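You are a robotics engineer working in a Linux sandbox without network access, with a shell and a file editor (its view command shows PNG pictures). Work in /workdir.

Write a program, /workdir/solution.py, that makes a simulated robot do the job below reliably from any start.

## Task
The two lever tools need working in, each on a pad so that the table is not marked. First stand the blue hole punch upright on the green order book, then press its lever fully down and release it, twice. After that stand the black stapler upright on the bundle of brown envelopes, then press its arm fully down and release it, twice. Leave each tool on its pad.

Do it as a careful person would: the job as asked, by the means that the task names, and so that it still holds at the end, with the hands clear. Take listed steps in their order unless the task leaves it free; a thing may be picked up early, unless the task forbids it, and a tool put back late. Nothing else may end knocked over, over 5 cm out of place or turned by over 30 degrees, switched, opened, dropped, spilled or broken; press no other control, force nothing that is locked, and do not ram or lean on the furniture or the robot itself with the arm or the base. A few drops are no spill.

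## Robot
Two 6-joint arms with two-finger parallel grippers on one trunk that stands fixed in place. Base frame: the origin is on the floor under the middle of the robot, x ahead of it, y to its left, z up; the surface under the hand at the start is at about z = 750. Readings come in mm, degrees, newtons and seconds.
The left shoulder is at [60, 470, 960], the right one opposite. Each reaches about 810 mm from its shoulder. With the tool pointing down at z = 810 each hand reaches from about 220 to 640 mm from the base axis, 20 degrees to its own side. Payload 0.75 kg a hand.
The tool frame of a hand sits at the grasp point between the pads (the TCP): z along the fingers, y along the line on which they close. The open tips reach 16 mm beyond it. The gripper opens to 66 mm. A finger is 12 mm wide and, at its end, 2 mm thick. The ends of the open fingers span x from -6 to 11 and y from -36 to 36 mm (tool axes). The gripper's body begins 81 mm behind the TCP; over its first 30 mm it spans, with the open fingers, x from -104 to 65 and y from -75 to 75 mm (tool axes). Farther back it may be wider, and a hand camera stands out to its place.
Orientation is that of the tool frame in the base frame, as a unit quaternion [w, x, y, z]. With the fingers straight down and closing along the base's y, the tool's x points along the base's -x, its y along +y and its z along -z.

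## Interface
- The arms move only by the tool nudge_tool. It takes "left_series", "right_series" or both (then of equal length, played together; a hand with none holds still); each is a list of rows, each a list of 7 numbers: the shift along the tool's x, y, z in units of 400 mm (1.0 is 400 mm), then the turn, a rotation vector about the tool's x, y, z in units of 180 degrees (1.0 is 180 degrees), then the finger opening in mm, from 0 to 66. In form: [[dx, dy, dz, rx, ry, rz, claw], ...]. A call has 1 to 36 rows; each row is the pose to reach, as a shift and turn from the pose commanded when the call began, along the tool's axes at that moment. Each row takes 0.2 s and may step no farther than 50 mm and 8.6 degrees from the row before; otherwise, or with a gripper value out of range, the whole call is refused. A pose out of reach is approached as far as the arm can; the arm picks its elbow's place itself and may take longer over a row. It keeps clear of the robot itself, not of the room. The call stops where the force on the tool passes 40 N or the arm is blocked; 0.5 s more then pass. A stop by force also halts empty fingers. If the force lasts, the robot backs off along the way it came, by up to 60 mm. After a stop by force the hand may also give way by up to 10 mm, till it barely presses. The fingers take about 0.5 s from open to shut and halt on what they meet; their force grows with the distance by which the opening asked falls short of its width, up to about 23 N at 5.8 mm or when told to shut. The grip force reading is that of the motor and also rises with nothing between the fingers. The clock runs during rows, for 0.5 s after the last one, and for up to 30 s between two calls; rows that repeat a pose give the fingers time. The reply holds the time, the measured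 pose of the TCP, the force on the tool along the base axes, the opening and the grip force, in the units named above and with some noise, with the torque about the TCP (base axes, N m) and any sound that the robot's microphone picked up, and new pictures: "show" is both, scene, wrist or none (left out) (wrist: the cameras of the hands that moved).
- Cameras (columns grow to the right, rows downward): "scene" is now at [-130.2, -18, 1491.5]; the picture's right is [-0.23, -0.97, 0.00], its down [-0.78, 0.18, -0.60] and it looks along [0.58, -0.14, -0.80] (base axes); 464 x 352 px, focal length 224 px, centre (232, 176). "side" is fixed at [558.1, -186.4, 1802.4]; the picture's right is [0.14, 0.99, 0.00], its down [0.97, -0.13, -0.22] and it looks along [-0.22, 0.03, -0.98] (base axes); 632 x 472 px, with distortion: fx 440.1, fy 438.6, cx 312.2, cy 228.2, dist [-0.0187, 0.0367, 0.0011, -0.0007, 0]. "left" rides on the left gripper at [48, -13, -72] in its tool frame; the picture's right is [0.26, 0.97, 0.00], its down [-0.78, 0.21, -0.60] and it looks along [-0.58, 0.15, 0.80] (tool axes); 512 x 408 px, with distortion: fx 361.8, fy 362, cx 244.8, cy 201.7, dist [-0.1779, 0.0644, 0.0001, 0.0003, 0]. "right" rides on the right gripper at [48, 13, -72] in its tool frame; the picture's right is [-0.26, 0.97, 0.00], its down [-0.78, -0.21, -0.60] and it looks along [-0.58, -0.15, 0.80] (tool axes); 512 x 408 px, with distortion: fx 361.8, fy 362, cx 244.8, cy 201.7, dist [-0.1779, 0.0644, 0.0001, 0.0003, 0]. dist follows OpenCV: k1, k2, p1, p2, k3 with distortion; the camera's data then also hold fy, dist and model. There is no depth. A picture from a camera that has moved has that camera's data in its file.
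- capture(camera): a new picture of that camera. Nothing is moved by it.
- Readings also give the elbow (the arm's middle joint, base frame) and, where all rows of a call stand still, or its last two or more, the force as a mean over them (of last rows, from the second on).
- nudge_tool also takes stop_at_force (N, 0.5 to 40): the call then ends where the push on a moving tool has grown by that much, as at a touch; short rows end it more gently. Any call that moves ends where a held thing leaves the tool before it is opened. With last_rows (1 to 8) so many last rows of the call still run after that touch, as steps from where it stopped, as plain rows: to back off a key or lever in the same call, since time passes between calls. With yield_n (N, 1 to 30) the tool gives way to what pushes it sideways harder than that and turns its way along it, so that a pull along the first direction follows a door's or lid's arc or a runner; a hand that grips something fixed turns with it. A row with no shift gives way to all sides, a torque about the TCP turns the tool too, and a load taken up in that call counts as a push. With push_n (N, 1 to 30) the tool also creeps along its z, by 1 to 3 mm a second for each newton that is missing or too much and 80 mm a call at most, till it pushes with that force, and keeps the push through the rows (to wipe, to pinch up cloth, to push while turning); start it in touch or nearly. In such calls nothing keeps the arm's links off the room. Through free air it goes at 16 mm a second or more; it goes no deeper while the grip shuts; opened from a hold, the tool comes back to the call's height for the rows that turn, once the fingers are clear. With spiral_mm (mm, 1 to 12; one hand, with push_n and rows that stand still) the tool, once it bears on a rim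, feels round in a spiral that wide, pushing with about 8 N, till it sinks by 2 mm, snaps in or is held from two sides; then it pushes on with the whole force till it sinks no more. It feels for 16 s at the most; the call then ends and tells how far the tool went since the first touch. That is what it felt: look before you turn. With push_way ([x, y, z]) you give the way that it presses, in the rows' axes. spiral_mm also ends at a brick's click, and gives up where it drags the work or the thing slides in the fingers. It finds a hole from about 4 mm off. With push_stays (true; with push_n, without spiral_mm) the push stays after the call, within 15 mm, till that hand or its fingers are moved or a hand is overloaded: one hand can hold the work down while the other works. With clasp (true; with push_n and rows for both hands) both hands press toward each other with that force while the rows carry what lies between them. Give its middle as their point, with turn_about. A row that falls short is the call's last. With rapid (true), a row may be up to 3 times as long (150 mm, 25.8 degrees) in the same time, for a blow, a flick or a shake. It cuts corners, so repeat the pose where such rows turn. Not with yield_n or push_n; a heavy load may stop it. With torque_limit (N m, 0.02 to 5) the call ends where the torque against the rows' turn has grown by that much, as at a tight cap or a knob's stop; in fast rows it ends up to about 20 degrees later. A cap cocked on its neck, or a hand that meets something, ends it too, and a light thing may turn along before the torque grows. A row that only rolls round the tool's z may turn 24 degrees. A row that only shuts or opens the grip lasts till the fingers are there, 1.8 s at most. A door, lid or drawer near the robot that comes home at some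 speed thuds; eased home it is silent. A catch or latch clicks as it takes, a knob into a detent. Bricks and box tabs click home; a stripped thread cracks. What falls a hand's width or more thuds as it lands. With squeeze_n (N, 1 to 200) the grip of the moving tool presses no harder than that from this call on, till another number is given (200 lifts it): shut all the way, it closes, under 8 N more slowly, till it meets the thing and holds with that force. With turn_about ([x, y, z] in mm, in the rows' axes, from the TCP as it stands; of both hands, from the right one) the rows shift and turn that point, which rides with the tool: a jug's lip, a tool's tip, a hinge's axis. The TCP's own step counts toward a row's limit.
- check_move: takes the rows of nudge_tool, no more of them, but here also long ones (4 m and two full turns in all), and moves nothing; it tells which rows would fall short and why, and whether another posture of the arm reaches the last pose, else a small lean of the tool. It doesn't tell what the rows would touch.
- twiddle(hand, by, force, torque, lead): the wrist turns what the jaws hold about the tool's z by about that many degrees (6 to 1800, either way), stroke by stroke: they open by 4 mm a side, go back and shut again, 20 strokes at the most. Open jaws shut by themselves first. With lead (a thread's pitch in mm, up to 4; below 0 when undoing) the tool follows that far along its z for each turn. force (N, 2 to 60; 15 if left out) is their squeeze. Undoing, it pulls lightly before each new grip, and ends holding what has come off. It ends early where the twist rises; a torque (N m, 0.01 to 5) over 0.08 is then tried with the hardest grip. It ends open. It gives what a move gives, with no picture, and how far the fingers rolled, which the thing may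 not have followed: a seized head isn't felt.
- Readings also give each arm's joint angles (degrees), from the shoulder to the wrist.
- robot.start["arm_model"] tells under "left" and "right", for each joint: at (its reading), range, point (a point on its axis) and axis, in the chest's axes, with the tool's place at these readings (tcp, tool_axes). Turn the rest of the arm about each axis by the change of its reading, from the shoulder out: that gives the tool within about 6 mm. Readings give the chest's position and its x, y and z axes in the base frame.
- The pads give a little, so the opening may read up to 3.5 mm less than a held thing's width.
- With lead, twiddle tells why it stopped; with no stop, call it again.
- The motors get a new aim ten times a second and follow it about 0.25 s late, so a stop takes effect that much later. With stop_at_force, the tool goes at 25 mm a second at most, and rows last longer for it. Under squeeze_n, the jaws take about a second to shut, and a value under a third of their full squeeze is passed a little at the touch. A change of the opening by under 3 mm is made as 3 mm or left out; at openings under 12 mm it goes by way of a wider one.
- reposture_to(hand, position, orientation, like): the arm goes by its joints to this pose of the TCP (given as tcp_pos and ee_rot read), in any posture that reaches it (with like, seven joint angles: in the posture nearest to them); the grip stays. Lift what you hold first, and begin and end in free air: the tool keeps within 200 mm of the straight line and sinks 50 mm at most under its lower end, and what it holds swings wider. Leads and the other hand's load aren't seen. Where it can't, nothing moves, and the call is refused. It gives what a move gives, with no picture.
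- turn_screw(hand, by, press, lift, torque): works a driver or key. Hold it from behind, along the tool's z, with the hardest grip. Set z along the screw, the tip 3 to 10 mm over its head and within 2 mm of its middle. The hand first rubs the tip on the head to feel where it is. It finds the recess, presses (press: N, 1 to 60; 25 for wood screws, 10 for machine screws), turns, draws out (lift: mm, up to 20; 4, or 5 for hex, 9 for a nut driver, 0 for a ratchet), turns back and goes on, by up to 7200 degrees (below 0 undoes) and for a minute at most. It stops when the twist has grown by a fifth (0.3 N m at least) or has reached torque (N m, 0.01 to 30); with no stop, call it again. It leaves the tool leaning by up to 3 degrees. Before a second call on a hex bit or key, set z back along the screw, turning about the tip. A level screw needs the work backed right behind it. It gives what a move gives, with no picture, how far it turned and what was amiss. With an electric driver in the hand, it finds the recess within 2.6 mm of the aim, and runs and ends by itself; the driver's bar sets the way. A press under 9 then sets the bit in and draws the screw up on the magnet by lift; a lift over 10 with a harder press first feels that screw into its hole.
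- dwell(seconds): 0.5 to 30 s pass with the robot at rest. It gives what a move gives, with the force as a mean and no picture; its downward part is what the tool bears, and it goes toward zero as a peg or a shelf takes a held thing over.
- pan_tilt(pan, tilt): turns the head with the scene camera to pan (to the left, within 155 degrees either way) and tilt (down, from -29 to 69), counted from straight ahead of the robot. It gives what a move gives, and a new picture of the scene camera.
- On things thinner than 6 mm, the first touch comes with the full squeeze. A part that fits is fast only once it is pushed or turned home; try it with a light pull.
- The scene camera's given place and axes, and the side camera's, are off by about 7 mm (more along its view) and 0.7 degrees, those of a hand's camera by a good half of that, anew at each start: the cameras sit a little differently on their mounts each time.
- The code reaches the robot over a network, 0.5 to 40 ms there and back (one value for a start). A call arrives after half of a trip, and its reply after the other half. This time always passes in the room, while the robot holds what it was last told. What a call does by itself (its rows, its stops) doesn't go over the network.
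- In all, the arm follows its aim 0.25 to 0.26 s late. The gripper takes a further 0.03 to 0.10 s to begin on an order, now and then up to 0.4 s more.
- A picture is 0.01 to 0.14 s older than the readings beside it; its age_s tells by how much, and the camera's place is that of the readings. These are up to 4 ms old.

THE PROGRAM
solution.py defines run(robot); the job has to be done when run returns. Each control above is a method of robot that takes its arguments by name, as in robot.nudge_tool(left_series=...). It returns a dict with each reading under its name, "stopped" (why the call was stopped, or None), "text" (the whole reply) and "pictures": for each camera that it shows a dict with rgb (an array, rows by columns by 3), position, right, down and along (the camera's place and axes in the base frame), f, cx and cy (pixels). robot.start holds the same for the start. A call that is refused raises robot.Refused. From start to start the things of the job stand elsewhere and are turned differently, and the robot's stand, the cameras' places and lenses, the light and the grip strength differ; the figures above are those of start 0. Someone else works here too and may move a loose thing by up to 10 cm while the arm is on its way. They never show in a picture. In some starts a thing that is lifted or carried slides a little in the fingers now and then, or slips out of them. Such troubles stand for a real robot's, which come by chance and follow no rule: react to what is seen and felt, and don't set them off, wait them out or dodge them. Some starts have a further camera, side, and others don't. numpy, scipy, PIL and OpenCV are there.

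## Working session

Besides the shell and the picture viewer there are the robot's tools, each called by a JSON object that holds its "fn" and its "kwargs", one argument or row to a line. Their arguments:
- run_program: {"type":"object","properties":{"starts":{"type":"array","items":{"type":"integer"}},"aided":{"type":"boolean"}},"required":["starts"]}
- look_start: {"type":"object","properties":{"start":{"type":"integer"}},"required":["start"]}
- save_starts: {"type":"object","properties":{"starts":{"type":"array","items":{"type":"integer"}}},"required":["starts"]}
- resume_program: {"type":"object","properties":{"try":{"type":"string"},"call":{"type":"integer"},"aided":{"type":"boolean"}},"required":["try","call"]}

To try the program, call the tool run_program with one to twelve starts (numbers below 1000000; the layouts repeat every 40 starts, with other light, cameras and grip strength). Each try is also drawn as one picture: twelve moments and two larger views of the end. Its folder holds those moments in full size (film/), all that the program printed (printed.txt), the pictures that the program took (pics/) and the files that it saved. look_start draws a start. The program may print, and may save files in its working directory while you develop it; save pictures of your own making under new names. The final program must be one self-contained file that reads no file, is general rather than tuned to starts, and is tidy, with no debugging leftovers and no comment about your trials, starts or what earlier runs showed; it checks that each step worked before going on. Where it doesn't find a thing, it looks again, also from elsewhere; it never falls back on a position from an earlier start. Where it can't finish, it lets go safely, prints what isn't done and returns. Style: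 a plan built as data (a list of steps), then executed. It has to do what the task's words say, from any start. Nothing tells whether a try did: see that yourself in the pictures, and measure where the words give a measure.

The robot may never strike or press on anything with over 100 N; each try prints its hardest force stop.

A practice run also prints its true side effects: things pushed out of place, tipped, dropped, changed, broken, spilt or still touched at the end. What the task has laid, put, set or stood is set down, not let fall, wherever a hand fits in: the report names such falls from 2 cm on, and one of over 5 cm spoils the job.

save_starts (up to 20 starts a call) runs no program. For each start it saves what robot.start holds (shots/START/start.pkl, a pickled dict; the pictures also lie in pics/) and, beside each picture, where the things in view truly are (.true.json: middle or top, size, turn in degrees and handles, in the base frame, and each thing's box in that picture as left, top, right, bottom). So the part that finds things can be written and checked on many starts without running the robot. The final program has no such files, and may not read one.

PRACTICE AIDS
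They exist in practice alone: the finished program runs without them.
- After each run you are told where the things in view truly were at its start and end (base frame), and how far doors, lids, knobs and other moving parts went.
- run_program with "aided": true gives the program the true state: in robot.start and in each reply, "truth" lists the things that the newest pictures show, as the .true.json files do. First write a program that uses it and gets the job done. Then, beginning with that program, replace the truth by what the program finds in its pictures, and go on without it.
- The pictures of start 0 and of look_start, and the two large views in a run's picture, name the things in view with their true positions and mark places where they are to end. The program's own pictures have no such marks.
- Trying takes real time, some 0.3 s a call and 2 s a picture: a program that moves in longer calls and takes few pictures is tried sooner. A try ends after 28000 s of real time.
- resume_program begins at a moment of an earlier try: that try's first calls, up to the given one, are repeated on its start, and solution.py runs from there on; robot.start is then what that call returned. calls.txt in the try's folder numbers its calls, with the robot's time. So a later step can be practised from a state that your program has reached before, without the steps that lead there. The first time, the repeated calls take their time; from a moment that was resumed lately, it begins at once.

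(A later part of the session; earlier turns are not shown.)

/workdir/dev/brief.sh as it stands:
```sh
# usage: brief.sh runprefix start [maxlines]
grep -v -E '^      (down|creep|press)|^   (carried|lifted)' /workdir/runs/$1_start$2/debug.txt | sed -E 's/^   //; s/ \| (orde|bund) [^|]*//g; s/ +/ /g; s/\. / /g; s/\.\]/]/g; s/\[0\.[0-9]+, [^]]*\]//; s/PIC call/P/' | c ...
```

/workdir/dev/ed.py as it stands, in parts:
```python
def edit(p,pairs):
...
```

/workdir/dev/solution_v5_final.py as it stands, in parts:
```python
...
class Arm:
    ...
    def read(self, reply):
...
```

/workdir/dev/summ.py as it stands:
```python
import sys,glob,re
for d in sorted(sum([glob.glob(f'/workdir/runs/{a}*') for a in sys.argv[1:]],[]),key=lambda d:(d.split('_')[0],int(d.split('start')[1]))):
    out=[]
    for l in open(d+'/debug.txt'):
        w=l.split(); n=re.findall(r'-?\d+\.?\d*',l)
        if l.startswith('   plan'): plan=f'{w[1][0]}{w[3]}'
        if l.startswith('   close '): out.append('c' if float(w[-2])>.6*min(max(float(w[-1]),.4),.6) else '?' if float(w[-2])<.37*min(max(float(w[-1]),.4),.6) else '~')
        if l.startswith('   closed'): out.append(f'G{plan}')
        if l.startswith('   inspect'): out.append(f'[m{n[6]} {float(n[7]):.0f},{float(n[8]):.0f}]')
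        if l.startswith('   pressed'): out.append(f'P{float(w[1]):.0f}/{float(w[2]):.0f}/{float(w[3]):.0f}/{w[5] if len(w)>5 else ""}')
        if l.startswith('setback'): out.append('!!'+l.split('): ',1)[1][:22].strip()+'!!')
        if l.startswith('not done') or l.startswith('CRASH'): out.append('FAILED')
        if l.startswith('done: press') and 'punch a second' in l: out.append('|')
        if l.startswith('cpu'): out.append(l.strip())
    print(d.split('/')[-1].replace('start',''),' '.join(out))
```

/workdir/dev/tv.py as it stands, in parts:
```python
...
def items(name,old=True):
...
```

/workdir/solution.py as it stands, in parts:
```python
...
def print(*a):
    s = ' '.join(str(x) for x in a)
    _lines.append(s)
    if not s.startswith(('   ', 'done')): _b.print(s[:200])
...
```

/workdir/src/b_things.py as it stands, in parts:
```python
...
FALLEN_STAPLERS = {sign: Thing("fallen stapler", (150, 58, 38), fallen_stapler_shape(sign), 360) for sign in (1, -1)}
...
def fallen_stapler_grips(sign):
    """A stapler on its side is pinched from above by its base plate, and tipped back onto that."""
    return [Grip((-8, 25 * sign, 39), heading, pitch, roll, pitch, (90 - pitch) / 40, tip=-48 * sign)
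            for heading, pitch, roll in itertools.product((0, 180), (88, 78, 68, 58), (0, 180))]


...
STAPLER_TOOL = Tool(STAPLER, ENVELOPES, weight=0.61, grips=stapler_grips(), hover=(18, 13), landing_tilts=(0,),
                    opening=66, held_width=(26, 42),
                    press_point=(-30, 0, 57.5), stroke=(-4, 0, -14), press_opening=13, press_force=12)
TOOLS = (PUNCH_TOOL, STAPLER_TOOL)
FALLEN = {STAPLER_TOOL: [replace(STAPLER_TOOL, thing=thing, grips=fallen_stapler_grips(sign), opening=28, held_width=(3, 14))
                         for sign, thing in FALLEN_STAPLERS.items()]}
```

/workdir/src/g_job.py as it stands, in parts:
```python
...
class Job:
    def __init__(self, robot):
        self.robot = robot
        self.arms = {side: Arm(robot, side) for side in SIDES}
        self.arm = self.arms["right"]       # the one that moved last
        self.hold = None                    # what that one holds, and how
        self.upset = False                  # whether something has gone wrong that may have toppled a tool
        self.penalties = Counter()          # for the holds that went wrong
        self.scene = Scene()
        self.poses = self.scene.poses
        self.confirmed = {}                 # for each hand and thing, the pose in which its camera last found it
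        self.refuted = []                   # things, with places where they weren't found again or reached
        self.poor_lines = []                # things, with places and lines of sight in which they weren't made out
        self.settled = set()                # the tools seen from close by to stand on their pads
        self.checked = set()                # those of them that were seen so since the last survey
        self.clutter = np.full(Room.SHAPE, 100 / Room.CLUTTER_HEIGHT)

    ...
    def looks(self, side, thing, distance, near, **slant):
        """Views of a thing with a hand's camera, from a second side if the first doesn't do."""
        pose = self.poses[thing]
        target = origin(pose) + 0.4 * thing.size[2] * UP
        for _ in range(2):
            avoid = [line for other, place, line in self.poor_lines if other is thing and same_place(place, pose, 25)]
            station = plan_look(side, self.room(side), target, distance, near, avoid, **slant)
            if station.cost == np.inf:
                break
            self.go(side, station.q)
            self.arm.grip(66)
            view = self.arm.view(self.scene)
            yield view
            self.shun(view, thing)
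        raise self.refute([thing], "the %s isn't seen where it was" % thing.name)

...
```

{"fn": "run_program", "kwargs": {
  "starts": [1137,1129,1170,1147,1140,1173,1180,1184,1188,1192,1195,1199],
  "aided": true
}}

```text
start 1137: the program ran to its end; ended at 254 s after 199 calls; force stops 0; side effects: none; picture: runs/035_start1137/film.png
truly, at the start (base frame, mm): hole punch middle [455.0, 151.0, 769.0], turned 97.0 degrees; order book middle [660.0, 332.0, 756.0], turned 150.0 degrees; hole punch lever middle [466.0, 153.0, 808.0], turned to -0.0 degrees (shut 0.0, open 16.0); stapler middle [246.0, 387.0, 766.0], turned 169.0 degrees; bundle of envelopes middle [406.0, 496.0, 757.0], turned 54.0 degrees; stapler arm middle [245.0, 387.0, 791.0], turned to -0.0 degrees (shut 0.0, open 9.0); owl pouch middle [315.0, 687.0, 759.0], its own corners [[180.0, 665.0, 759.0], [278.0, 558.0, 769.0], [318.0, 564.0, 750.0], [446.0, 814.0, 762.0]], 97% lying open; toothbrush middle [534.0, 611.0, 758.0], turned 115.0 degrees; tag cord middle [557.0, 618.0, 751.0]; tag cord middle [587.0, 492.0, 753.0]; tag cord middle [587.0, 475.0, 751.0]; tag cord middle [590.0, 573.0, 758.0]; tag cord middle [600.0, 505.0, 754.0]; tag cord middle [602.0, 505.0, 752.0]; tag cord middle [604.0, 522.0, 755.0]
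truly, at the end (base frame, mm): hole punch middle [671.0, 333.0, 782.0], turned 152.0 degrees; order book middle [662.0, 332.0, 756.0], turned 150.0 degrees; hole punch lever middle [676.0, 343.0, 821.0], turned to -0.0 degrees (shut 0.0, open 16.0); stapler middle [404.0, 492.0, 780.0], turned -126.0 degrees; bundle of envelopes middle [406.0, 496.0, 757.0], turned 54.0 degrees; stapler arm middle [404.0, 491.0, 805.0], turned to -0.0 degrees (shut 0.0, open 9.0); owl pouch middle [315.0, 687.0, 759.0], its own corners [[180.0, 665.0, 759.0], [278.0, 558.0, 769.0], [318.0, 564.0, 750.0], [446.0, 814.0, 762.0]], 97% lying open; toothbrush middle [534.0, 611.0, 758.0], turned 115.0 degrees; tag cord middle [587.0, 492.0, 753.0]; tag cord middle [557.0, 618.0, 751.0]; tag cord middle [590.0, 573.0, 758.0]; tag cord middle [596.0, 533.0, 752.0]; tag cord middle [602.0, 505.0, 752.0]
truly, parts that move: hole punch lever turns from 0 (shut) to 16 (open) degrees: -0 at the start, -0 to 16 on the way, -0 at the end; stapler arm turns from 0 (shut) to 9 (open) degrees: -0 at the start, -0 to 9 on the way, -0 at the end

start 1129: the program ran to its end; ended at 343 s after 266 calls; force stops 0; side effects: none; picture: runs/035_start1129/film.png
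truly, at the start (base frame, mm): hole punch middle [414.0, -353.0, 769.0], turned -165.0 degrees; order book middle [687.0, -240.0, 756.0], turned 92.0 degrees; hole punch lever middle [411.0, -343.0, 808.0], turned to -0.0 degrees (shut 0.0, open 16.0); stapler middle [334.0, 187.0, 766.0], turned 12.0 degrees; bundle of envelopes middle [565.0, -63.0, 757.0], turned -1.0 degrees; stapler arm middle [335.0, 187.0, 791.0], turned to -0.0 degrees (shut 0.0, open 9.0)
truly, at the end (base frame, mm): hole punch middle [690.0, -238.0, 782.0], turned -87.0 degrees; order book middle [688.0, -240.0, 756.0], turned 92.0 degrees; hole punch lever middle [679.0, -238.0, 821.0], turned to -0.0 degrees (shut 0.0, open 16.0); stapler middle [560.0, -61.0, 780.0], turned 179.0 degrees; bundle of envelopes middle [565.0, -63.0, 757.0], turned -1.0 degrees; stapler arm middle [558.0, -61.0, 805.0], turned to -0.0 degrees (shut 0.0, open 9.0)
truly, parts that move: hole punch lever turns from 0 (shut) to 16 (open) degrees: -0 at the start, -0 to 16 on the way, -0 at the end; stapler arm turns from 0 (shut) to 9 (open) degrees: -0 at the start, -0 to 9 on the way, -0 at the end

start 1170: the program ran to its end; ended at 269 s after 208 calls; force stops 0; side effects: none; picture: runs/035_start1170/film.png
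truly, at the start (base frame, mm): hole punch middle [275.0, -412.0, 769.0], turned 65.0 degrees; order book middle [568.0, -251.0, 756.0], turned 77.0 degrees; hole punch lever middle [284.0, -416.0, 808.0], turned to -0.0 degrees (shut 0.0, open 16.0); stapler middle [396.0, 170.0, 766.0], turned -17.0 degrees; bundle of envelopes middle [582.0, 16.0, 757.0], turned 80.0 degrees; stapler arm middle [397.0, 170.0, 791.0], turned to -0.0 degrees (shut 0.0, open 9.0); wave pouch middle [622.0, -480.0, 759.0], its own corners [[505.0, -410.0, 762.0], [509.0, -556.0, 766.0], [552.0, -577.0, 762.0], [806.0, -467.0, 762.0]], 96% lying open
truly, at the end (base frame, mm): hole punch middle [565.0, -244.0, 782.0], turned -103.0 degrees; order book middle [569.0, -251.0, 756.0], turned 77.0 degrees; hole punch lever middle [555.0, -241.0, 821.0], turned to -0.0 degrees (shut 0.0, open 16.0); stapler middle [585.0, 14.0, 780.0], turned -70.0 degrees; bundle of envelopes middle [583.0, 15.0, 757.0], turned 80.0 degrees; stapler arm middle [585.0, 13.0, 805.0], turned to -0.0 degrees (shut 0.0, open 9.0)
truly, parts that move: hole punch lever turns from 0 (shut) to 16 (open) degrees: -0 at the start, -0 to 16 on the way, -0 at the end; stapler arm turns from 0 (shut) to 9 (open) degrees: -0 at the start, -0 to 9 on the way, -0 at the end

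start 1147: the program ran to its end; ended at 308 s after 235 calls; force stops 0; side effects: none; picture: runs/035_start1147/film.png
truly, at the start (base frame, mm): hole punch middle [319.0, -130.0, 769.0], turned 31.0 degrees; order book middle [551.0, -222.0, 756.0], turned -79.0 degrees; hole punch lever middle [324.0, -139.0, 808.0], turned to -0.0 degrees (shut 0.0, open 16.0); stapler middle [294.0, 101.0, 766.0], turned -33.0 degrees; bundle of envelopes middle [590.0, 82.0, 757.0], turned -90.0 degrees; stapler arm middle [295.0, 100.0, 791.0], turned to -0.0 degrees (shut 0.0, open 9.0)
truly, at the end (base frame, mm): hole punch middle [541.0, -220.0, 782.0], turned -78.0 degrees; order book middle [552.0, -222.0, 756.0], turned -79.0 degrees; hole punch lever middle [531.0, -222.0, 821.0], turned to -0.0 degrees (shut 0.0, open 16.0); stapler middle [592.0, 85.0, 780.0], turned 105.0 degrees; bundle of envelopes middle [590.0, 82.0, 757.0], turned -90.0 degrees; stapler arm middle [591.0, 87.0, 805.0], turned to -0.0 degrees (shut 0.0, open 9.0)
truly, parts that move: hole punch lever turns from 0 (shut) to 16 (open) degrees: -0 at the start, -0 to 16 on the way, -0 at the end; stapler arm turns from 0 (shut) to 9 (open) degrees: -0 at the start, -0 to 9 on the way, -0 at the end

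start 1140: the program ran to its end; ended at 268 s after 210 calls; force stops 0; side effects: none; picture: runs/035_start1140/film.png
truly, at the start (base frame, mm): hole punch middle [315.0, -343.0, 769.0], turned 62.0 degrees; order book middle [620.0, -271.0, 756.0], turned -97.0 degrees; hole punch lever middle [324.0, -348.0, 808.0], turned to -0.0 degrees (shut 0.0, open 16.0); stapler middle [316.0, 202.0, 766.0], turned 114.0 degrees; bundle of envelopes middle [557.0, 26.0, 757.0], turned 146.0 degrees; stapler arm middle [315.0, 203.0, 791.0], turned to -0.0 degrees (shut 0.0, open 9.0)
truly, at the end (base frame, mm): hole punch middle [617.0, -269.0, 782.0], turned -97.0 degrees; order book middle [621.0, -271.0, 756.0], turned -97.0 degrees; hole punch lever middle [607.0, -268.0, 821.0], turned to -0.0 degrees (shut 0.0, open 16.0); stapler middle [556.0, 26.0, 780.0], turned 146.0 degrees; bundle of envelopes middle [556.0, 26.0, 757.0], turned 146.0 degrees; stapler arm middle [555.0, 27.0, 805.0], turned to -0.0 degrees (shut 0.0, open 9.0)
truly, parts that move: hole punch lever turns from 0 (shut) to 16 (open) degrees: -0 at the start, -0 to 16 on the way, -0 at the end; stapler arm turns from 0 (shut) to 9 (open) degrees: -0 at the start, -0 to 9 on the way, -0 at the end

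start 1173: the program ran to its end; ended at 248 s after 201 calls; force stops 0; side effects: none; picture: runs/035_start1173/film.png
truly, at the start (base frame, mm): hole punch middle [289.0, -214.0, 769.0], turned -83.0 degrees; order book middle [554.0, -146.0, 756.0], turned 96.0 degrees; hole punch lever middle [279.0, -215.0, 808.0], turned to -0.0 degrees (shut 0.0, open 16.0); stapler middle [317.0, 283.0, 766.0], turned -89.0 degrees; bundle of envelopes middle [490.0, 133.0, 757.0], turned 18.0 degrees; stapler arm middle [317.0, 282.0, 791.0], turned to -0.0 degrees (shut 0.0, open 9.0); owl pouch middle [708.0, 363.0, 759.0], its own corners [[597.0, 442.0, 759.0], [591.0, 298.0, 769.0], [624.0, 274.0, 750.0], [891.0, 360.0, 762.0]], 97% lying open
truly, at the end (base frame, mm): hole punch middle [554.0, -147.0, 782.0], turned -87.0 degrees; order book middle [555.0, -145.0, 756.0], turned 96.0 degrees; hole punch lever middle [544.0, -147.0, 821.0], turned to -0.0 degrees (shut 0.0, open 16.0); stapler middle [494.0, 142.0, 780.0], turned -163.0 degrees; bundle of envelopes middle [491.0, 132.0, 757.0], turned 18.0 degrees; stapler arm middle [492.0, 142.0, 805.0], turned to -0.0 degrees (shut 0.0, open 9.0)
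truly, parts that move: hole punch lever turns from 0 (shut) to 16 (open) degrees: -0 at the start, -0 to 16 on the way, -0 at the end; stapler arm turns from 0 (shut) to 9 (open) degrees: -0 at the start, -0 to 9 on the way, -0 at the end

start 1180: the program ran to its end; ended at 308 s after 242 calls; force stops 0; side effects: none; picture: runs/035_start1180/film.png
truly, at the start (base frame, mm): hole punch middle [315.0, -343.0, 769.0], turned 62.0 degrees; order book middle [620.0, -271.0, 756.0], turned -97.0 degrees; hole punch lever middle [324.0, -348.0, 808.0], turned to -0.0 degrees (shut 0.0, open 16.0); stapler middle [316.0, 202.0, 766.0], turned 114.0 degrees; bundle of envelopes middle [557.0, 26.0, 757.0], turned 146.0 degrees; stapler arm middle [315.0, 203.0, 791.0], turned to -0.0 degrees (shut 0.0, open 9.0)
truly, at the end (base frame, mm): hole punch middle [607.0, -272.0, 782.0], turned -95.0 degrees; order book middle [621.0, -271.0, 756.0], turned -97.0 degrees; hole punch lever middle [596.0, -271.0, 821.0], turned to -0.0 degrees (shut 0.0, open 16.0); stapler middle [554.0, 27.0, 780.0], turned 147.0 degrees; bundle of envelopes middle [557.0, 25.0, 757.0], turned 146.0 degrees; stapler arm middle [553.0, 28.0, 805.0], turned to -0.0 degrees (shut 0.0, open 9.0)
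truly, parts that move: hole punch lever turns from 0 (shut) to 16 (open) degrees: -0 at the start, -0 to 16 on the way, -0 at the end; stapler arm turns from 0 (shut) to 9 (open) degrees: -0 at the start, -0 to 9 on the way, -0 at the end

start 1184: the program ran to its end; ended at 266 s after 219 calls; force stops 0; side effects: none; picture: runs/035_start1184/film.png
truly, at the start (base frame, mm): hole punch middle [308.0, -268.0, 769.0], turned -120.0 degrees; order book middle [643.0, -97.0, 756.0], turned 3.0 degrees; hole punch lever middle [299.0, -263.0, 808.0], turned to -0.0 degrees (shut 0.0, open 16.0); stapler middle [447.0, 262.0, 766.0], turned 171.0 degrees; bundle of envelopes middle [574.0, 113.0, 757.0], turned -176.0 degrees; stapler arm middle [446.0, 262.0, 791.0], turned to -0.0 degrees (shut 0.0, open 9.0); wave pouch middle [622.0, -331.0, 759.0], its own corners [[505.0, -260.0, 762.0], [509.0, -406.0, 766.0], [552.0, -427.0, 762.0], [806.0, -318.0, 762.0]], 96% lying open
truly, at the end (base frame, mm): hole punch middle [649.0, -96.0, 782.0], turned -89.0 degrees; order book middle [643.0, -97.0, 756.0], turned 3.0 degrees; hole punch lever middle [638.0, -96.0, 821.0], turned to -0.0 degrees (shut 0.0, open 16.0); stapler middle [573.0, 108.0, 780.0], turned -177.0 degrees; bundle of envelopes middle [574.0, 112.0, 757.0], turned -176.0 degrees; stapler arm middle [572.0, 108.0, 805.0], turned to -0.0 degrees (shut 0.0, open 9.0)
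truly, parts that move: hole punch lever turns from 0 (shut) to 16 (open) degrees: -0 at the start, -0 to 16 on the way, -0 at the end; stapler arm turns from 0 (shut) to 9 (open) degrees: -0 at the start, -0 to 9 on the way, -0 at the end

start 1188: the program ran to its end; ended at 265 s after 214 calls; force stops 0; side effects: none; picture: runs/035_start1188/film.png
truly, at the start (base frame, mm): hole punch middle [313.0, -236.0, 769.0], turned -10.0 degrees; order book middle [594.0, -202.0, 756.0], turned -80.0 degrees; hole punch lever middle [311.0, -246.0, 808.0], turned to -0.0 degrees (shut 0.0, open 16.0); stapler middle [359.0, 233.0, 766.0], turned 39.0 degrees; bundle of envelopes middle [510.0, 164.0, 757.0], turned 90.0 degrees; stapler arm middle [360.0, 234.0, 791.0], turned to -0.0 degrees (shut 0.0, open 9.0)
truly, at the end (base frame, mm): hole punch middle [596.0, -198.0, 782.0], turned -80.0 degrees; order book middle [595.0, -201.0, 756.0], turned -80.0 degrees; hole punch lever middle [585.0, -200.0, 821.0], turned to -0.0 degrees (shut 0.0, open 16.0); stapler middle [507.0, 161.0, 780.0], turned 91.0 degrees; bundle of envelopes middle [511.0, 168.0, 757.0], turned 90.0 degrees; stapler arm middle [507.0, 162.0, 805.0], turned to -0.0 degrees (shut 0.0, open 9.0)
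truly, parts that move: hole punch lever turns from 0 (shut) to 16 (open) degrees: -0 at the start, -0 to 16 on the way, -0 at the end; stapler arm turns from 0 (shut) to 9 (open) degrees: -0 at the start, -0 to 9 on the way, -0 at the end

start 1192: the program ran to its end; ended at 251 s after 205 calls; force stops 0; side effects: none; picture: runs/035_start1192/film.png
truly, at the start (base frame, mm): hole punch middle [269.0, -97.0, 769.0], turned 101.0 degrees; order book middle [593.0, -65.0, 756.0], turned 176.0 degrees; hole punch lever middle [279.0, -95.0, 808.0], turned to -0.0 degrees (shut 0.0, open 16.0); stapler middle [268.0, 150.0, 766.0], turned 114.0 degrees; bundle of envelopes middle [586.0, 170.0, 757.0], turned -6.0 degrees; stapler arm middle [267.0, 151.0, 791.0], turned to -0.0 degrees (shut 0.0, open 9.0)
truly, at the end (base frame, mm): hole punch middle [586.0, -71.0, 782.0], turned -6.0 degrees; order book middle [594.0, -64.0, 756.0], turned 176.0 degrees; hole punch lever middle [585.0, -81.0, 821.0], turned to -0.0 degrees (shut 0.0, open 16.0); stapler middle [593.0, 167.0, 780.0], turned -7.0 degrees; bundle of envelopes middle [592.0, 168.0, 757.0], turned -6.0 degrees; stapler arm middle [595.0, 167.0, 805.0], turned to -0.0 degrees (shut 0.0, open 9.0)
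truly, parts that move: hole punch lever turns from 0 (shut) to 16 (open) degrees: -0 at the start, -0 to 16 on the way, -0 at the end; stapler arm turns from 0 (shut) to 9 (open) degrees: -0 at the start, -0 to 9 on the way, -0 at the end

start 1195: the program ran to its end; ended at 250 s after 203 calls; force stops 0; side effects: none; picture: runs/035_start1195/film.png
truly, at the start (base frame, mm): hole punch middle [306.0, -298.0, 769.0], turned 24.0 degrees; order book middle [603.0, -152.0, 756.0], turned 55.0 degrees; hole punch lever middle [310.0, -308.0, 808.0], turned to -0.0 degrees (shut 0.0, open 16.0); stapler middle [301.0, 312.0, 766.0], turned 114.0 degrees; bundle of envelopes middle [542.0, 143.0, 757.0], turned -174.0 degrees; stapler arm middle [300.0, 313.0, 791.0], turned to -0.0 degrees (shut 0.0, open 9.0); owl pouch middle [708.0, 363.0, 759.0], its own corners [[597.0, 442.0, 759.0], [591.0, 298.0, 769.0], [624.0, 274.0, 750.0], [891.0, 360.0, 762.0]], 97% lying open
truly, at the end (base frame, mm): hole punch middle [607.0, -141.0, 782.0], turned -35.0 degrees; order book middle [604.0, -151.0, 756.0], turned 55.0 degrees; hole punch lever middle [601.0, -149.0, 821.0], turned to -0.0 degrees (shut 0.0, open 16.0); stapler middle [545.0, 143.0, 780.0], turned -176.0 degrees; bundle of envelopes middle [541.0, 143.0, 757.0], turned -175.0 degrees; stapler arm middle [543.0, 142.0, 805.0], turned to -0.0 degrees (shut 0.0, open 9.0)
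truly, parts that move: hole punch lever turns from 0 (shut) to 16 (open) degrees: -0 at the start, -0 to 16 on the way, -0 at the end; stapler arm turns from 0 (shut) to 9 (open) degrees: -0 at the start, -0 to 9 on the way, -0 at the end

start 1199: the program ran to its end; ended at 262 s after 210 calls; force stops 0; side effects: none; picture: runs/035_start1199/film.png
truly, at the start (base frame, mm): hole punch middle [294.0, -210.0, 769.0], turned -28.0 degrees; order book middle [616.0, -194.0, 756.0], turned 65.0 degrees; hole punch lever middle [289.0, -219.0, 808.0], turned to -0.0 degrees (shut 0.0, open 16.0); stapler middle [428.0, 33.0, 766.0], turned 62.0 degrees; bundle of envelopes middle [624.0, 111.0, 757.0], turned 1.0 degrees; stapler arm middle [429.0, 34.0, 791.0], turned to -0.0 degrees (shut 0.0, open 9.0)
truly, at the end (base frame, mm): hole punch middle [617.0, -182.0, 782.0], turned -114.0 degrees; order book middle [617.0, -193.0, 756.0], turned 65.0 degrees; hole punch lever middle [608.0, -178.0, 821.0], turned to -0.0 degrees (shut 0.0, open 16.0); stapler middle [627.0, 106.0, 780.0], turned 166.0 degrees; bundle of envelopes middle [623.0, 111.0, 757.0], turned 1.0 degrees; stapler arm middle [626.0, 107.0, 805.0], turned to -0.0 degrees (shut 0.0, open 9.0)
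truly, parts that move: hole punch lever turns from 0 (shut) to 16 (open) degrees: -0 at the start, -0 to 16 on the way, -0 at the end; stapler arm turns from 0 (shut) to 9 (open) degrees: -0 at the start, -0 to 9 on the way, -0 at the end
```

```bash
cd /workdir/dev; python summ.py 035; python setz.py 35; grep -B3 '^   set' ../runs/035_start1137/debug.txt | cut -c1-80; for s in 1192 1188; do sh brief.sh 035 $s | grep -A14 'closed 3' | grep -v '^glance' | cut -c1-110 | head -12; done
```

```text
035_1129 ? ? Gr17 [m14 2,-2] P19/-16/18/25 P19/-16/18/26 | c Gl90 c Gr40 [m31 -2,6] P16/-13/12/24 P16/-13/12/14 cpu 52
035_1137 ~ Gl33 [m7 10,0] P21/-13/19/26 P20/-14/18/26 | c Gl90 [m32 -4,-1] P13/-11/14/26 P13/-11/14/26 cpu 44
035_1140 c Gr33 [m15 -3,3] P20/-18/18/29 P21/-18/18/28 | c Gl55 [m34 0,-2] P13/-11/13/19 P14/-11/12/19 cpu 31
035_1147 c Gr24 [m11 -8,5] P20/-20/18/28 P19/-20/18/27 | c Gl90 ~ Gl40 [m13 7,1] P14/-13/13/17 P14/-13/13/15 cpu 48
035_1170 c Gr24 [m14 -2,4] P21/-17/20/31 P18/-16/20/31 | ~ Gl32 [m2 4,1] P16/-13/13/14 P16/-14/12/17 cpu 39
035_1173 c Gr64 [m11 1,-5] P20/-18/19/28 P18/-16/20/29 | c Gl90 [m31 1,6] P14/-13/14/21 P12/-12/12/17 cpu 26
035_1180 c Gr33 [m-10 14,21] c Gr17 [m15 -14,1] P19/-15/19/26 P16/-15/19/29 | c Gl55 [m34 -2,0] P16/-9/13/17 P16/-9/13/16 cpu 35
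035_1184 c Gr64 [m18 3,-1] P20/-16/19/25 P20/-16/18/24 | c Gl47 [m30 1,-6] P16/-13/13/18 P16/-13/13/18 cpu 28
035_1188 ? c Gr17 [m11 1,6] P19/-16/20/31 P19/-15/20/31 | c Gl90 [m31 -2,-4] P9/-14/14/25 P7/-13/14/26 cpu 34
035_1192 c Gr44 [m11 -5,-6] P20/-15/20/28 P20/-14/18/26 | c Gl65 [m34 -0,-2] P7/-10/12/25 P2/-11/14/25 cpu 29
035_1195 c Gr24 [m16 -0,7] P17/-13/19/26 P19/-12/19/27 | c Gl65 [m32 4,-2] P15/-10/13/24 P14/-10/13/24 cpu 31
035_1199 c Gr24 [m8 3,8] P19/-14/18/27 P18/-13/18/28 | ~ Gl47 [m13 7,2] P16/-10/12/18 P14/-10/12/18 cpu 28
hole 13 thuds 0 end [ 0.1   0.28  2.8  28.76] touch [ 0.4  0.7  4.6 31.3] sunk [0.   1.9  3.14 3.2 ]
   ('hole', '035_start1147', 24, 0.4, 0.4, 0.0, False, -0.6)
   ('hole', '035_start1129', 17, 0.9, 0.9, 0.0, False, -0.1)
   ('hole', '035_start1170', 24, 0.7, 1.2, 0.5, False, 2.7)
   ('hole', '035_start1140', 33, 0.1, 1.5, 1.4, False, 2.1)
stapler 14 thuds 0 end [-3.9   -3.77  -1.55   2.115] touch [-1.9  -0.99  2.2   7.73] sunk [0.965 3.15  8.14  9.7  ]
   ('stapler', '035_start1147', 90, -2.7, -1.9, 0.9, False, 2.3)
   ('stapler', '035_start1173', 90, -3.9, -0.5, 3.4, False, 2.1)
   ('stapler', '035_start1137', 90, -3.7, 0.7, 4.4, False, 3.3)
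   ('stapler', '035_start1195', 65, -1.5, 1.0, 2.6, False, 7.5)
      down 862.770896833513 [1.6 1.3 2.4] 3.4
      down 861.498470115138 [2.1 2.1 4.1] 6.1
      down 860.607655858979 [2.  2.5 6.2] 7.8
   set [643.1 371.3 860.6] [2.  2.5 6.2] 7.8 8.4
--
      down 806.8201588830225 [-0.7  0.3  0.8] 8.3
      down 805.7015646034483 [-0.1  0.4  2.7] 12.2
      down 803.2864032981898 [0.5 1.  3.3] 13.4
   set [400.8 492.5 803.3] [0.5 1.  3.3] 13.4 31.9
closed 33.2 [-0.2 1.6 -1.6]
P 142 177.5 ['scene'] hole 586,-71,782 -6 t0| stap 409,154,794 59 t2
pad [117 -92 -4 0] 0.0 0.09 0.59
P 144 183.2 ['scene'] hole 586,-71,782 -6 t0| stap 584,169,797 -7 t2
pad [-3 -5 -2 0] 0.57 0.57 0.64
set [591.9 169 806.7] [0.9 0.2 8.7] 9.7 33.2
P 158 ['left'] hole 586,-71,782 -6 t0| stap 586,170,780 -7 t0
look stapler [592 170 -6 764] 0.61  1.0
inspect [589 169 175 750] 0 0 margin 34 off [ -0 -2 -181 14]
done: stand the stapler on the envelopes
P 161 ['left'] hole 586,-71,782 -6 t0| stap 586,170,780 -7 t0
look stapler [585 170 -7 764] 0.73  0.86
closed 32.1 [-1.8 0.4 -1.3]
P 152 195.7 ['scene'] hole 596,-198,782 -80 t0| stap 503,161,797 91 t12
pad [-5 -1 -0 0] 0.66 0.66 0.68
set [505.7 168.3 808.8] [-0.3 -2.3 7.8] 9.7 33.4
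P 165 ['left'] hole 596,-198,782 -80 t0| stap 504,163,780 91 t0
look stapler [506 168 90 764] 0.82  1.0
inspect [508 170 90 750] 0 0 margin 31 off [-2 -4 0 14]
done: stand the stapler on the envelopes
P 168 ['left'] hole 596,-198,782 -80 t0| stap 504,163,780 91 t0
look stapler [502 164 91 764] 0.7  0.9
!! call 182 nudge_tool 228.3 ['heard: thud'] 
pressed 9.3 -13.6 13.6 21.4 25 True
```

```bash
cd /workdir/dev; for r in ../runs/035_* ; do echo -n "$(basename $r | sed 's/.*start//'): "; grep -E '^   pressed' $r/debug.txt | awk '{printf "%s ", $NF}'; done; echo; tac ../runs/035_start1192/debug.txt | grep -m1 -A16 'pressed' | tac | cut -c1-100; sh brief.sh 035 1180 | sed -n '/closed/,/inspect/p' | head -12 | cut -c1-110
```

```text
1129: True True True True 1137: True True True True 1140: True True True True 1147: True True True True 1170: True True True True 1173: True True True True 1180: True True True True 1184: True True True True 1188: True True True True 1192: True True True True 1195: True True True True 1199: True True True True 
      press [ 0.1  2.7 11. ] [ 0.1  2.7 -0. ] 5.8 -0.0 8
      press [0.5 2.4 7.4] [ 0.5  2.4 -0.6] 5.8 -0.4 9
      press [0.7 2.3 4.2] [ 0.7  2.3 -0.8] 5.5 -0.6 8
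      press [1.1 1.7 2.7] [1.1 1.7 0.7] 6.6 0.5 10
      press [0.7 1.7 0.5] [0.9 1.6 1.5] 7.2 1.0 7
      press [-0.2  2.  -3. ] [0.8 1.7 1. ] 8.1 0.7 12
      press [ 0.5  1.4 -4.6] [0.8 1.2 2.4] 4.3 1.6 28
      press [ 0.3  1.4 -9.1] [1.4 1.  0.9] 6.8 0.6 15
      press [ 1.8  0.4 -8.3] [2.  0.3 4.7] 5.9 3.3 29
   !! call 196 nudge_tool 238.9 ['heard: thud'] 
      press [  1.7   0.3 -11.1] [ 2.9 -0.3  4.9] 8.3 3.4 20
      press [  1.8   0.2 -11.2] [ 3.6 -0.6  7.8] 13.5 5.4 24
      press [  2.    0.1 -11.2] [ 4.6 -1.1 10.8] 15.7 7.5 22
      press [  2.1   0.  -11.2] [ 5.4 -1.6 13.8] 16.7 9.6 25
      press [  2.2   0.  -11.3] [ 6.4 -2.  16.7] 19.1 11.7 26
      press [  2.5  -0.1 -11.3] [ 7.4 -2.6 19.7] 20.3 13.7 25
   pressed 2.2 -11.3 13.7 20.3 25 True
closed 13.6 [-2 3.3 3.8]
P 38 64.9 ['scene'] hole 408,-283,794 1 t8| stap 316,202,766 114 t0
pad [11 -4 -0 0] 0.86 0.86 0.72
P 40 72.2 ['scene'] hole 630,-254,792 -103 t3| stap 316,202,766 114 t0
pad [-96 24 -84 0] 0.0 0.0 0.11
set [ 580.4 -235.5 836.7] [0.6 0.4 7.7] 9.3 9.2
P 52 ['right'] hole 631,-252,782 -103 t0| stap 316,202,766 114 t0
look hole punch [ 635 -236 -103 763] 0.84  0.92
glance order book [ 618 -258 84 750] 0.88 0.83
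glance bundle of envelopes [555 45 147 750] 0.19 0.16
inspect [ 618 -257 84 750] 0 0 margin -10 off [ 14 21 -186 13]
closed 8.1 [ 0.5 -0.4 -1.8]
```

```bash
cd /workdir/dev; cp -r ../src src_v6; cat final.py; python final.py; cd ..; awk 'length>120{print FILENAME": "FNR": "length}' solution.py; wc -l solution.py; python -m pyflakes solution.py 2>&1 | head; grep -n 'print(' solution.py; grep -n -i -E 'truth|debug|pickle|open\(|trial|start [0-9]' solution.py; sed -n 1,40p solution.py
```

```text
import re
s=''.join(open('/workdir/src/'+f).read().strip('\n')+'\n\n\n' for f in 'a_geo.py b_things.py c_vision.py d_arm.py d2_scene.py e_plan.py f_motion.py g_job.py'.split())
L=[l for l in s.rstrip('\n').split('\n') if not re.match(r'\s*print\("  ',l) and 'self.push = reply' not in l]
open('/workdir/solution.py','w').write('\n'.join(L)+'\n')
solution.py: 231: 125
1627 solution.py
python3.13: No module named pyflakes
1591:                print("setback (getting clear):", setback)
1615:            print("setback (%s): %s" % (what, setback))
1625:            print("not done:", "; ".join(what for what, *_ in PLAN[number:]))
1627:        print("done:", step[0])
"""Stand the hole punch and the stapler on their pads and work each lever twice.

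Lengths are in mm and angles in degrees, in the robot's base frame, unless a name says otherwise.
The pose of a thing is the array [x, y, yaw, z of its underside].
"""
import itertools
import math
from collections import Counter
from dataclasses import dataclass, replace
from functools import cached_property, partial

import cv2
import numpy as np
from scipy.spatial.transform import Rotation

TABLE_Z = 750.0
PLATFORM_FRONT, PLATFORM_TOP = 180, 835     # the plate on which the arms stand
GAP_END = 300                               # up to here the head may look down between that plate and the table
UP = np.array([0.0, 0.0, 1.0])
SIDES = ("left", "right")


class Setback(Exception):
    """A step did not work; the message says what was seen or felt."""


# ---------------------------------------------------------------- geometry

def unit(v):
    return np.asarray(v, float) / np.linalg.norm(v)


def wrap(angle, period=360):
    return (angle + period / 2) % period - period / 2


def from_rotvec(v):
    return Rotation.from_rotvec(v).as_matrix()
```

```bash
cd /workdir/dev; python - <<'EOF'
from ed import edit
edit('b_things.py', [
(('FALLEN = {STAPLER_TOOL', None), '''FALLEN = {STAPLER_TOOL: [       # how a tool is handled for each way that it may have fallen
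    replace(STAPLER_TOOL, thing=thing, grips=fallen_stapler_grips(sign), opening=28, held_width=(3, 14))
    for sign, thing in FALLEN_STAPLERS.items()]}
'''),
])
edit('g_job.py', [
('''        self.upset = False                  # whether something has gone wrong that may have toppled a tool''',
 '''        self.upset = False                  # whether a setback may have toppled the stapler since it was last checked'''),
('''        """Views of a thing with a hand's camera, from a second side if the first doesn't do."""''',
 '''        """Views of a thing with a hand's camera: from a second side if the first doesn't do, and then a setback."""'''),
])
EOF
python final.py; cd ..; awk 'length>120{print FILENAME": "FNR": "length}' solution.py; python - <<'EOF'
import ast,re,collections
src=open('/workdir/solution.py').read(); t=ast.parse(src)
words=collections.Counter(re.findall(r'[A-Za-z_]\w*',src))
names=set()
for n in ast.walk(t):
    if isinstance(n,(ast.FunctionDef,ast.ClassDef)): names.add(n.name)
    if isinstance(n,ast.Name) and isinstance(n.ctx,ast.Store): names.add(n.id)
    if isinstance(n,ast.Attribute) and isinstance(n.ctx,ast.Store): names.add(n.attr)
    if isinstance(n,ast.arg): names.add(n.arg)
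    if isinstance(n,ast.alias): names.add(n.asname or n.name)
print([n for n in names if words[n]<2])
for f in ast.walk(t):
    if isinstance(f,ast.FunctionDef):
        st={n.id for n in ast.walk(f) if isinstance(n,ast.Name) and isinstance(n.ctx,ast.Store)}|{a.arg for a in f.args.args}
        ld={n.id for n in ast.walk(f) if isinstance(n,ast.Name) and isinstance(n.ctx,ast.Load)}
        u=st-ld-{'_','self'}
        if u: print(f.name,u)
EOF
diff dev/solution_v5_final.py solution.py | grep -c '^[<>]'; diff dev/solution_v5_final.py solution.py | grep '^>' | cut -c3- | sed -n '/def looks/,/def set_upright/p' | head -50; md5sum solution.py; cp solution.py dev/solution_v6_final.py; rm -rf dev/src_v6; cp -r src dev/src_v6
```

```text
[]
174
    def looks(self, side, thing, distance, near, **slant):
        """Views of a thing with a hand's camera: from a second side if the first doesn't do, and then a setback."""
        target = origin(pose) + 0.4 * thing.size[2] * UP
            station = plan_look(side, self.room(side), target, distance, near, avoid, **slant)
            yield view
    def locate(self, side, thing, distance, near, across=False):
        """Sight a thing with a hand's camera; gives the view in which it is found."""
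        heading = self.poses[thing][2] if across and thing.slender else None
        view = next(view for view in self.looks(side, thing, distance, near, across=heading) if self.sight(view, thing))
        self.glance(view)
        return view

            if self.upset and tool in FALLEN:
                self.set_upright(tool)
            self.put_down(carry.goal[3])
    def find_lie(self, tool):
        """See along the tool whether it stands or has fallen; gives the tool as it has to be handled then."""
        pose, matches = self.poses[tool.thing], Counter()
        side = SIDES[int(pose[1] < 0)]
        for again, view in enumerate(self.looks(side, tool.thing, 235, self.arms[side].rest, along=pose[2])):
            best = {way: search(view, way.thing, [origin(pose)], 64)[0] for way in [tool] + FALLEN[tool]}
            matches.update({way: sighting.match for way, sighting in best.items()})
            (lie, most), (_, less) = matches.most_common(2)
            if best[lie].match > SURE_CLOSE_UP and (again or most > max(less, SURE_CLOSE_UP) + 0.1):
                if lie is not tool:
                    self.scene.assume(tool.thing, None)
                    self.take_in(view, lie.thing, best[lie])
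                return lie

    def set_upright(self, tool):
882d054538097aac441ee64b7e1f4ce0  solution.py
```

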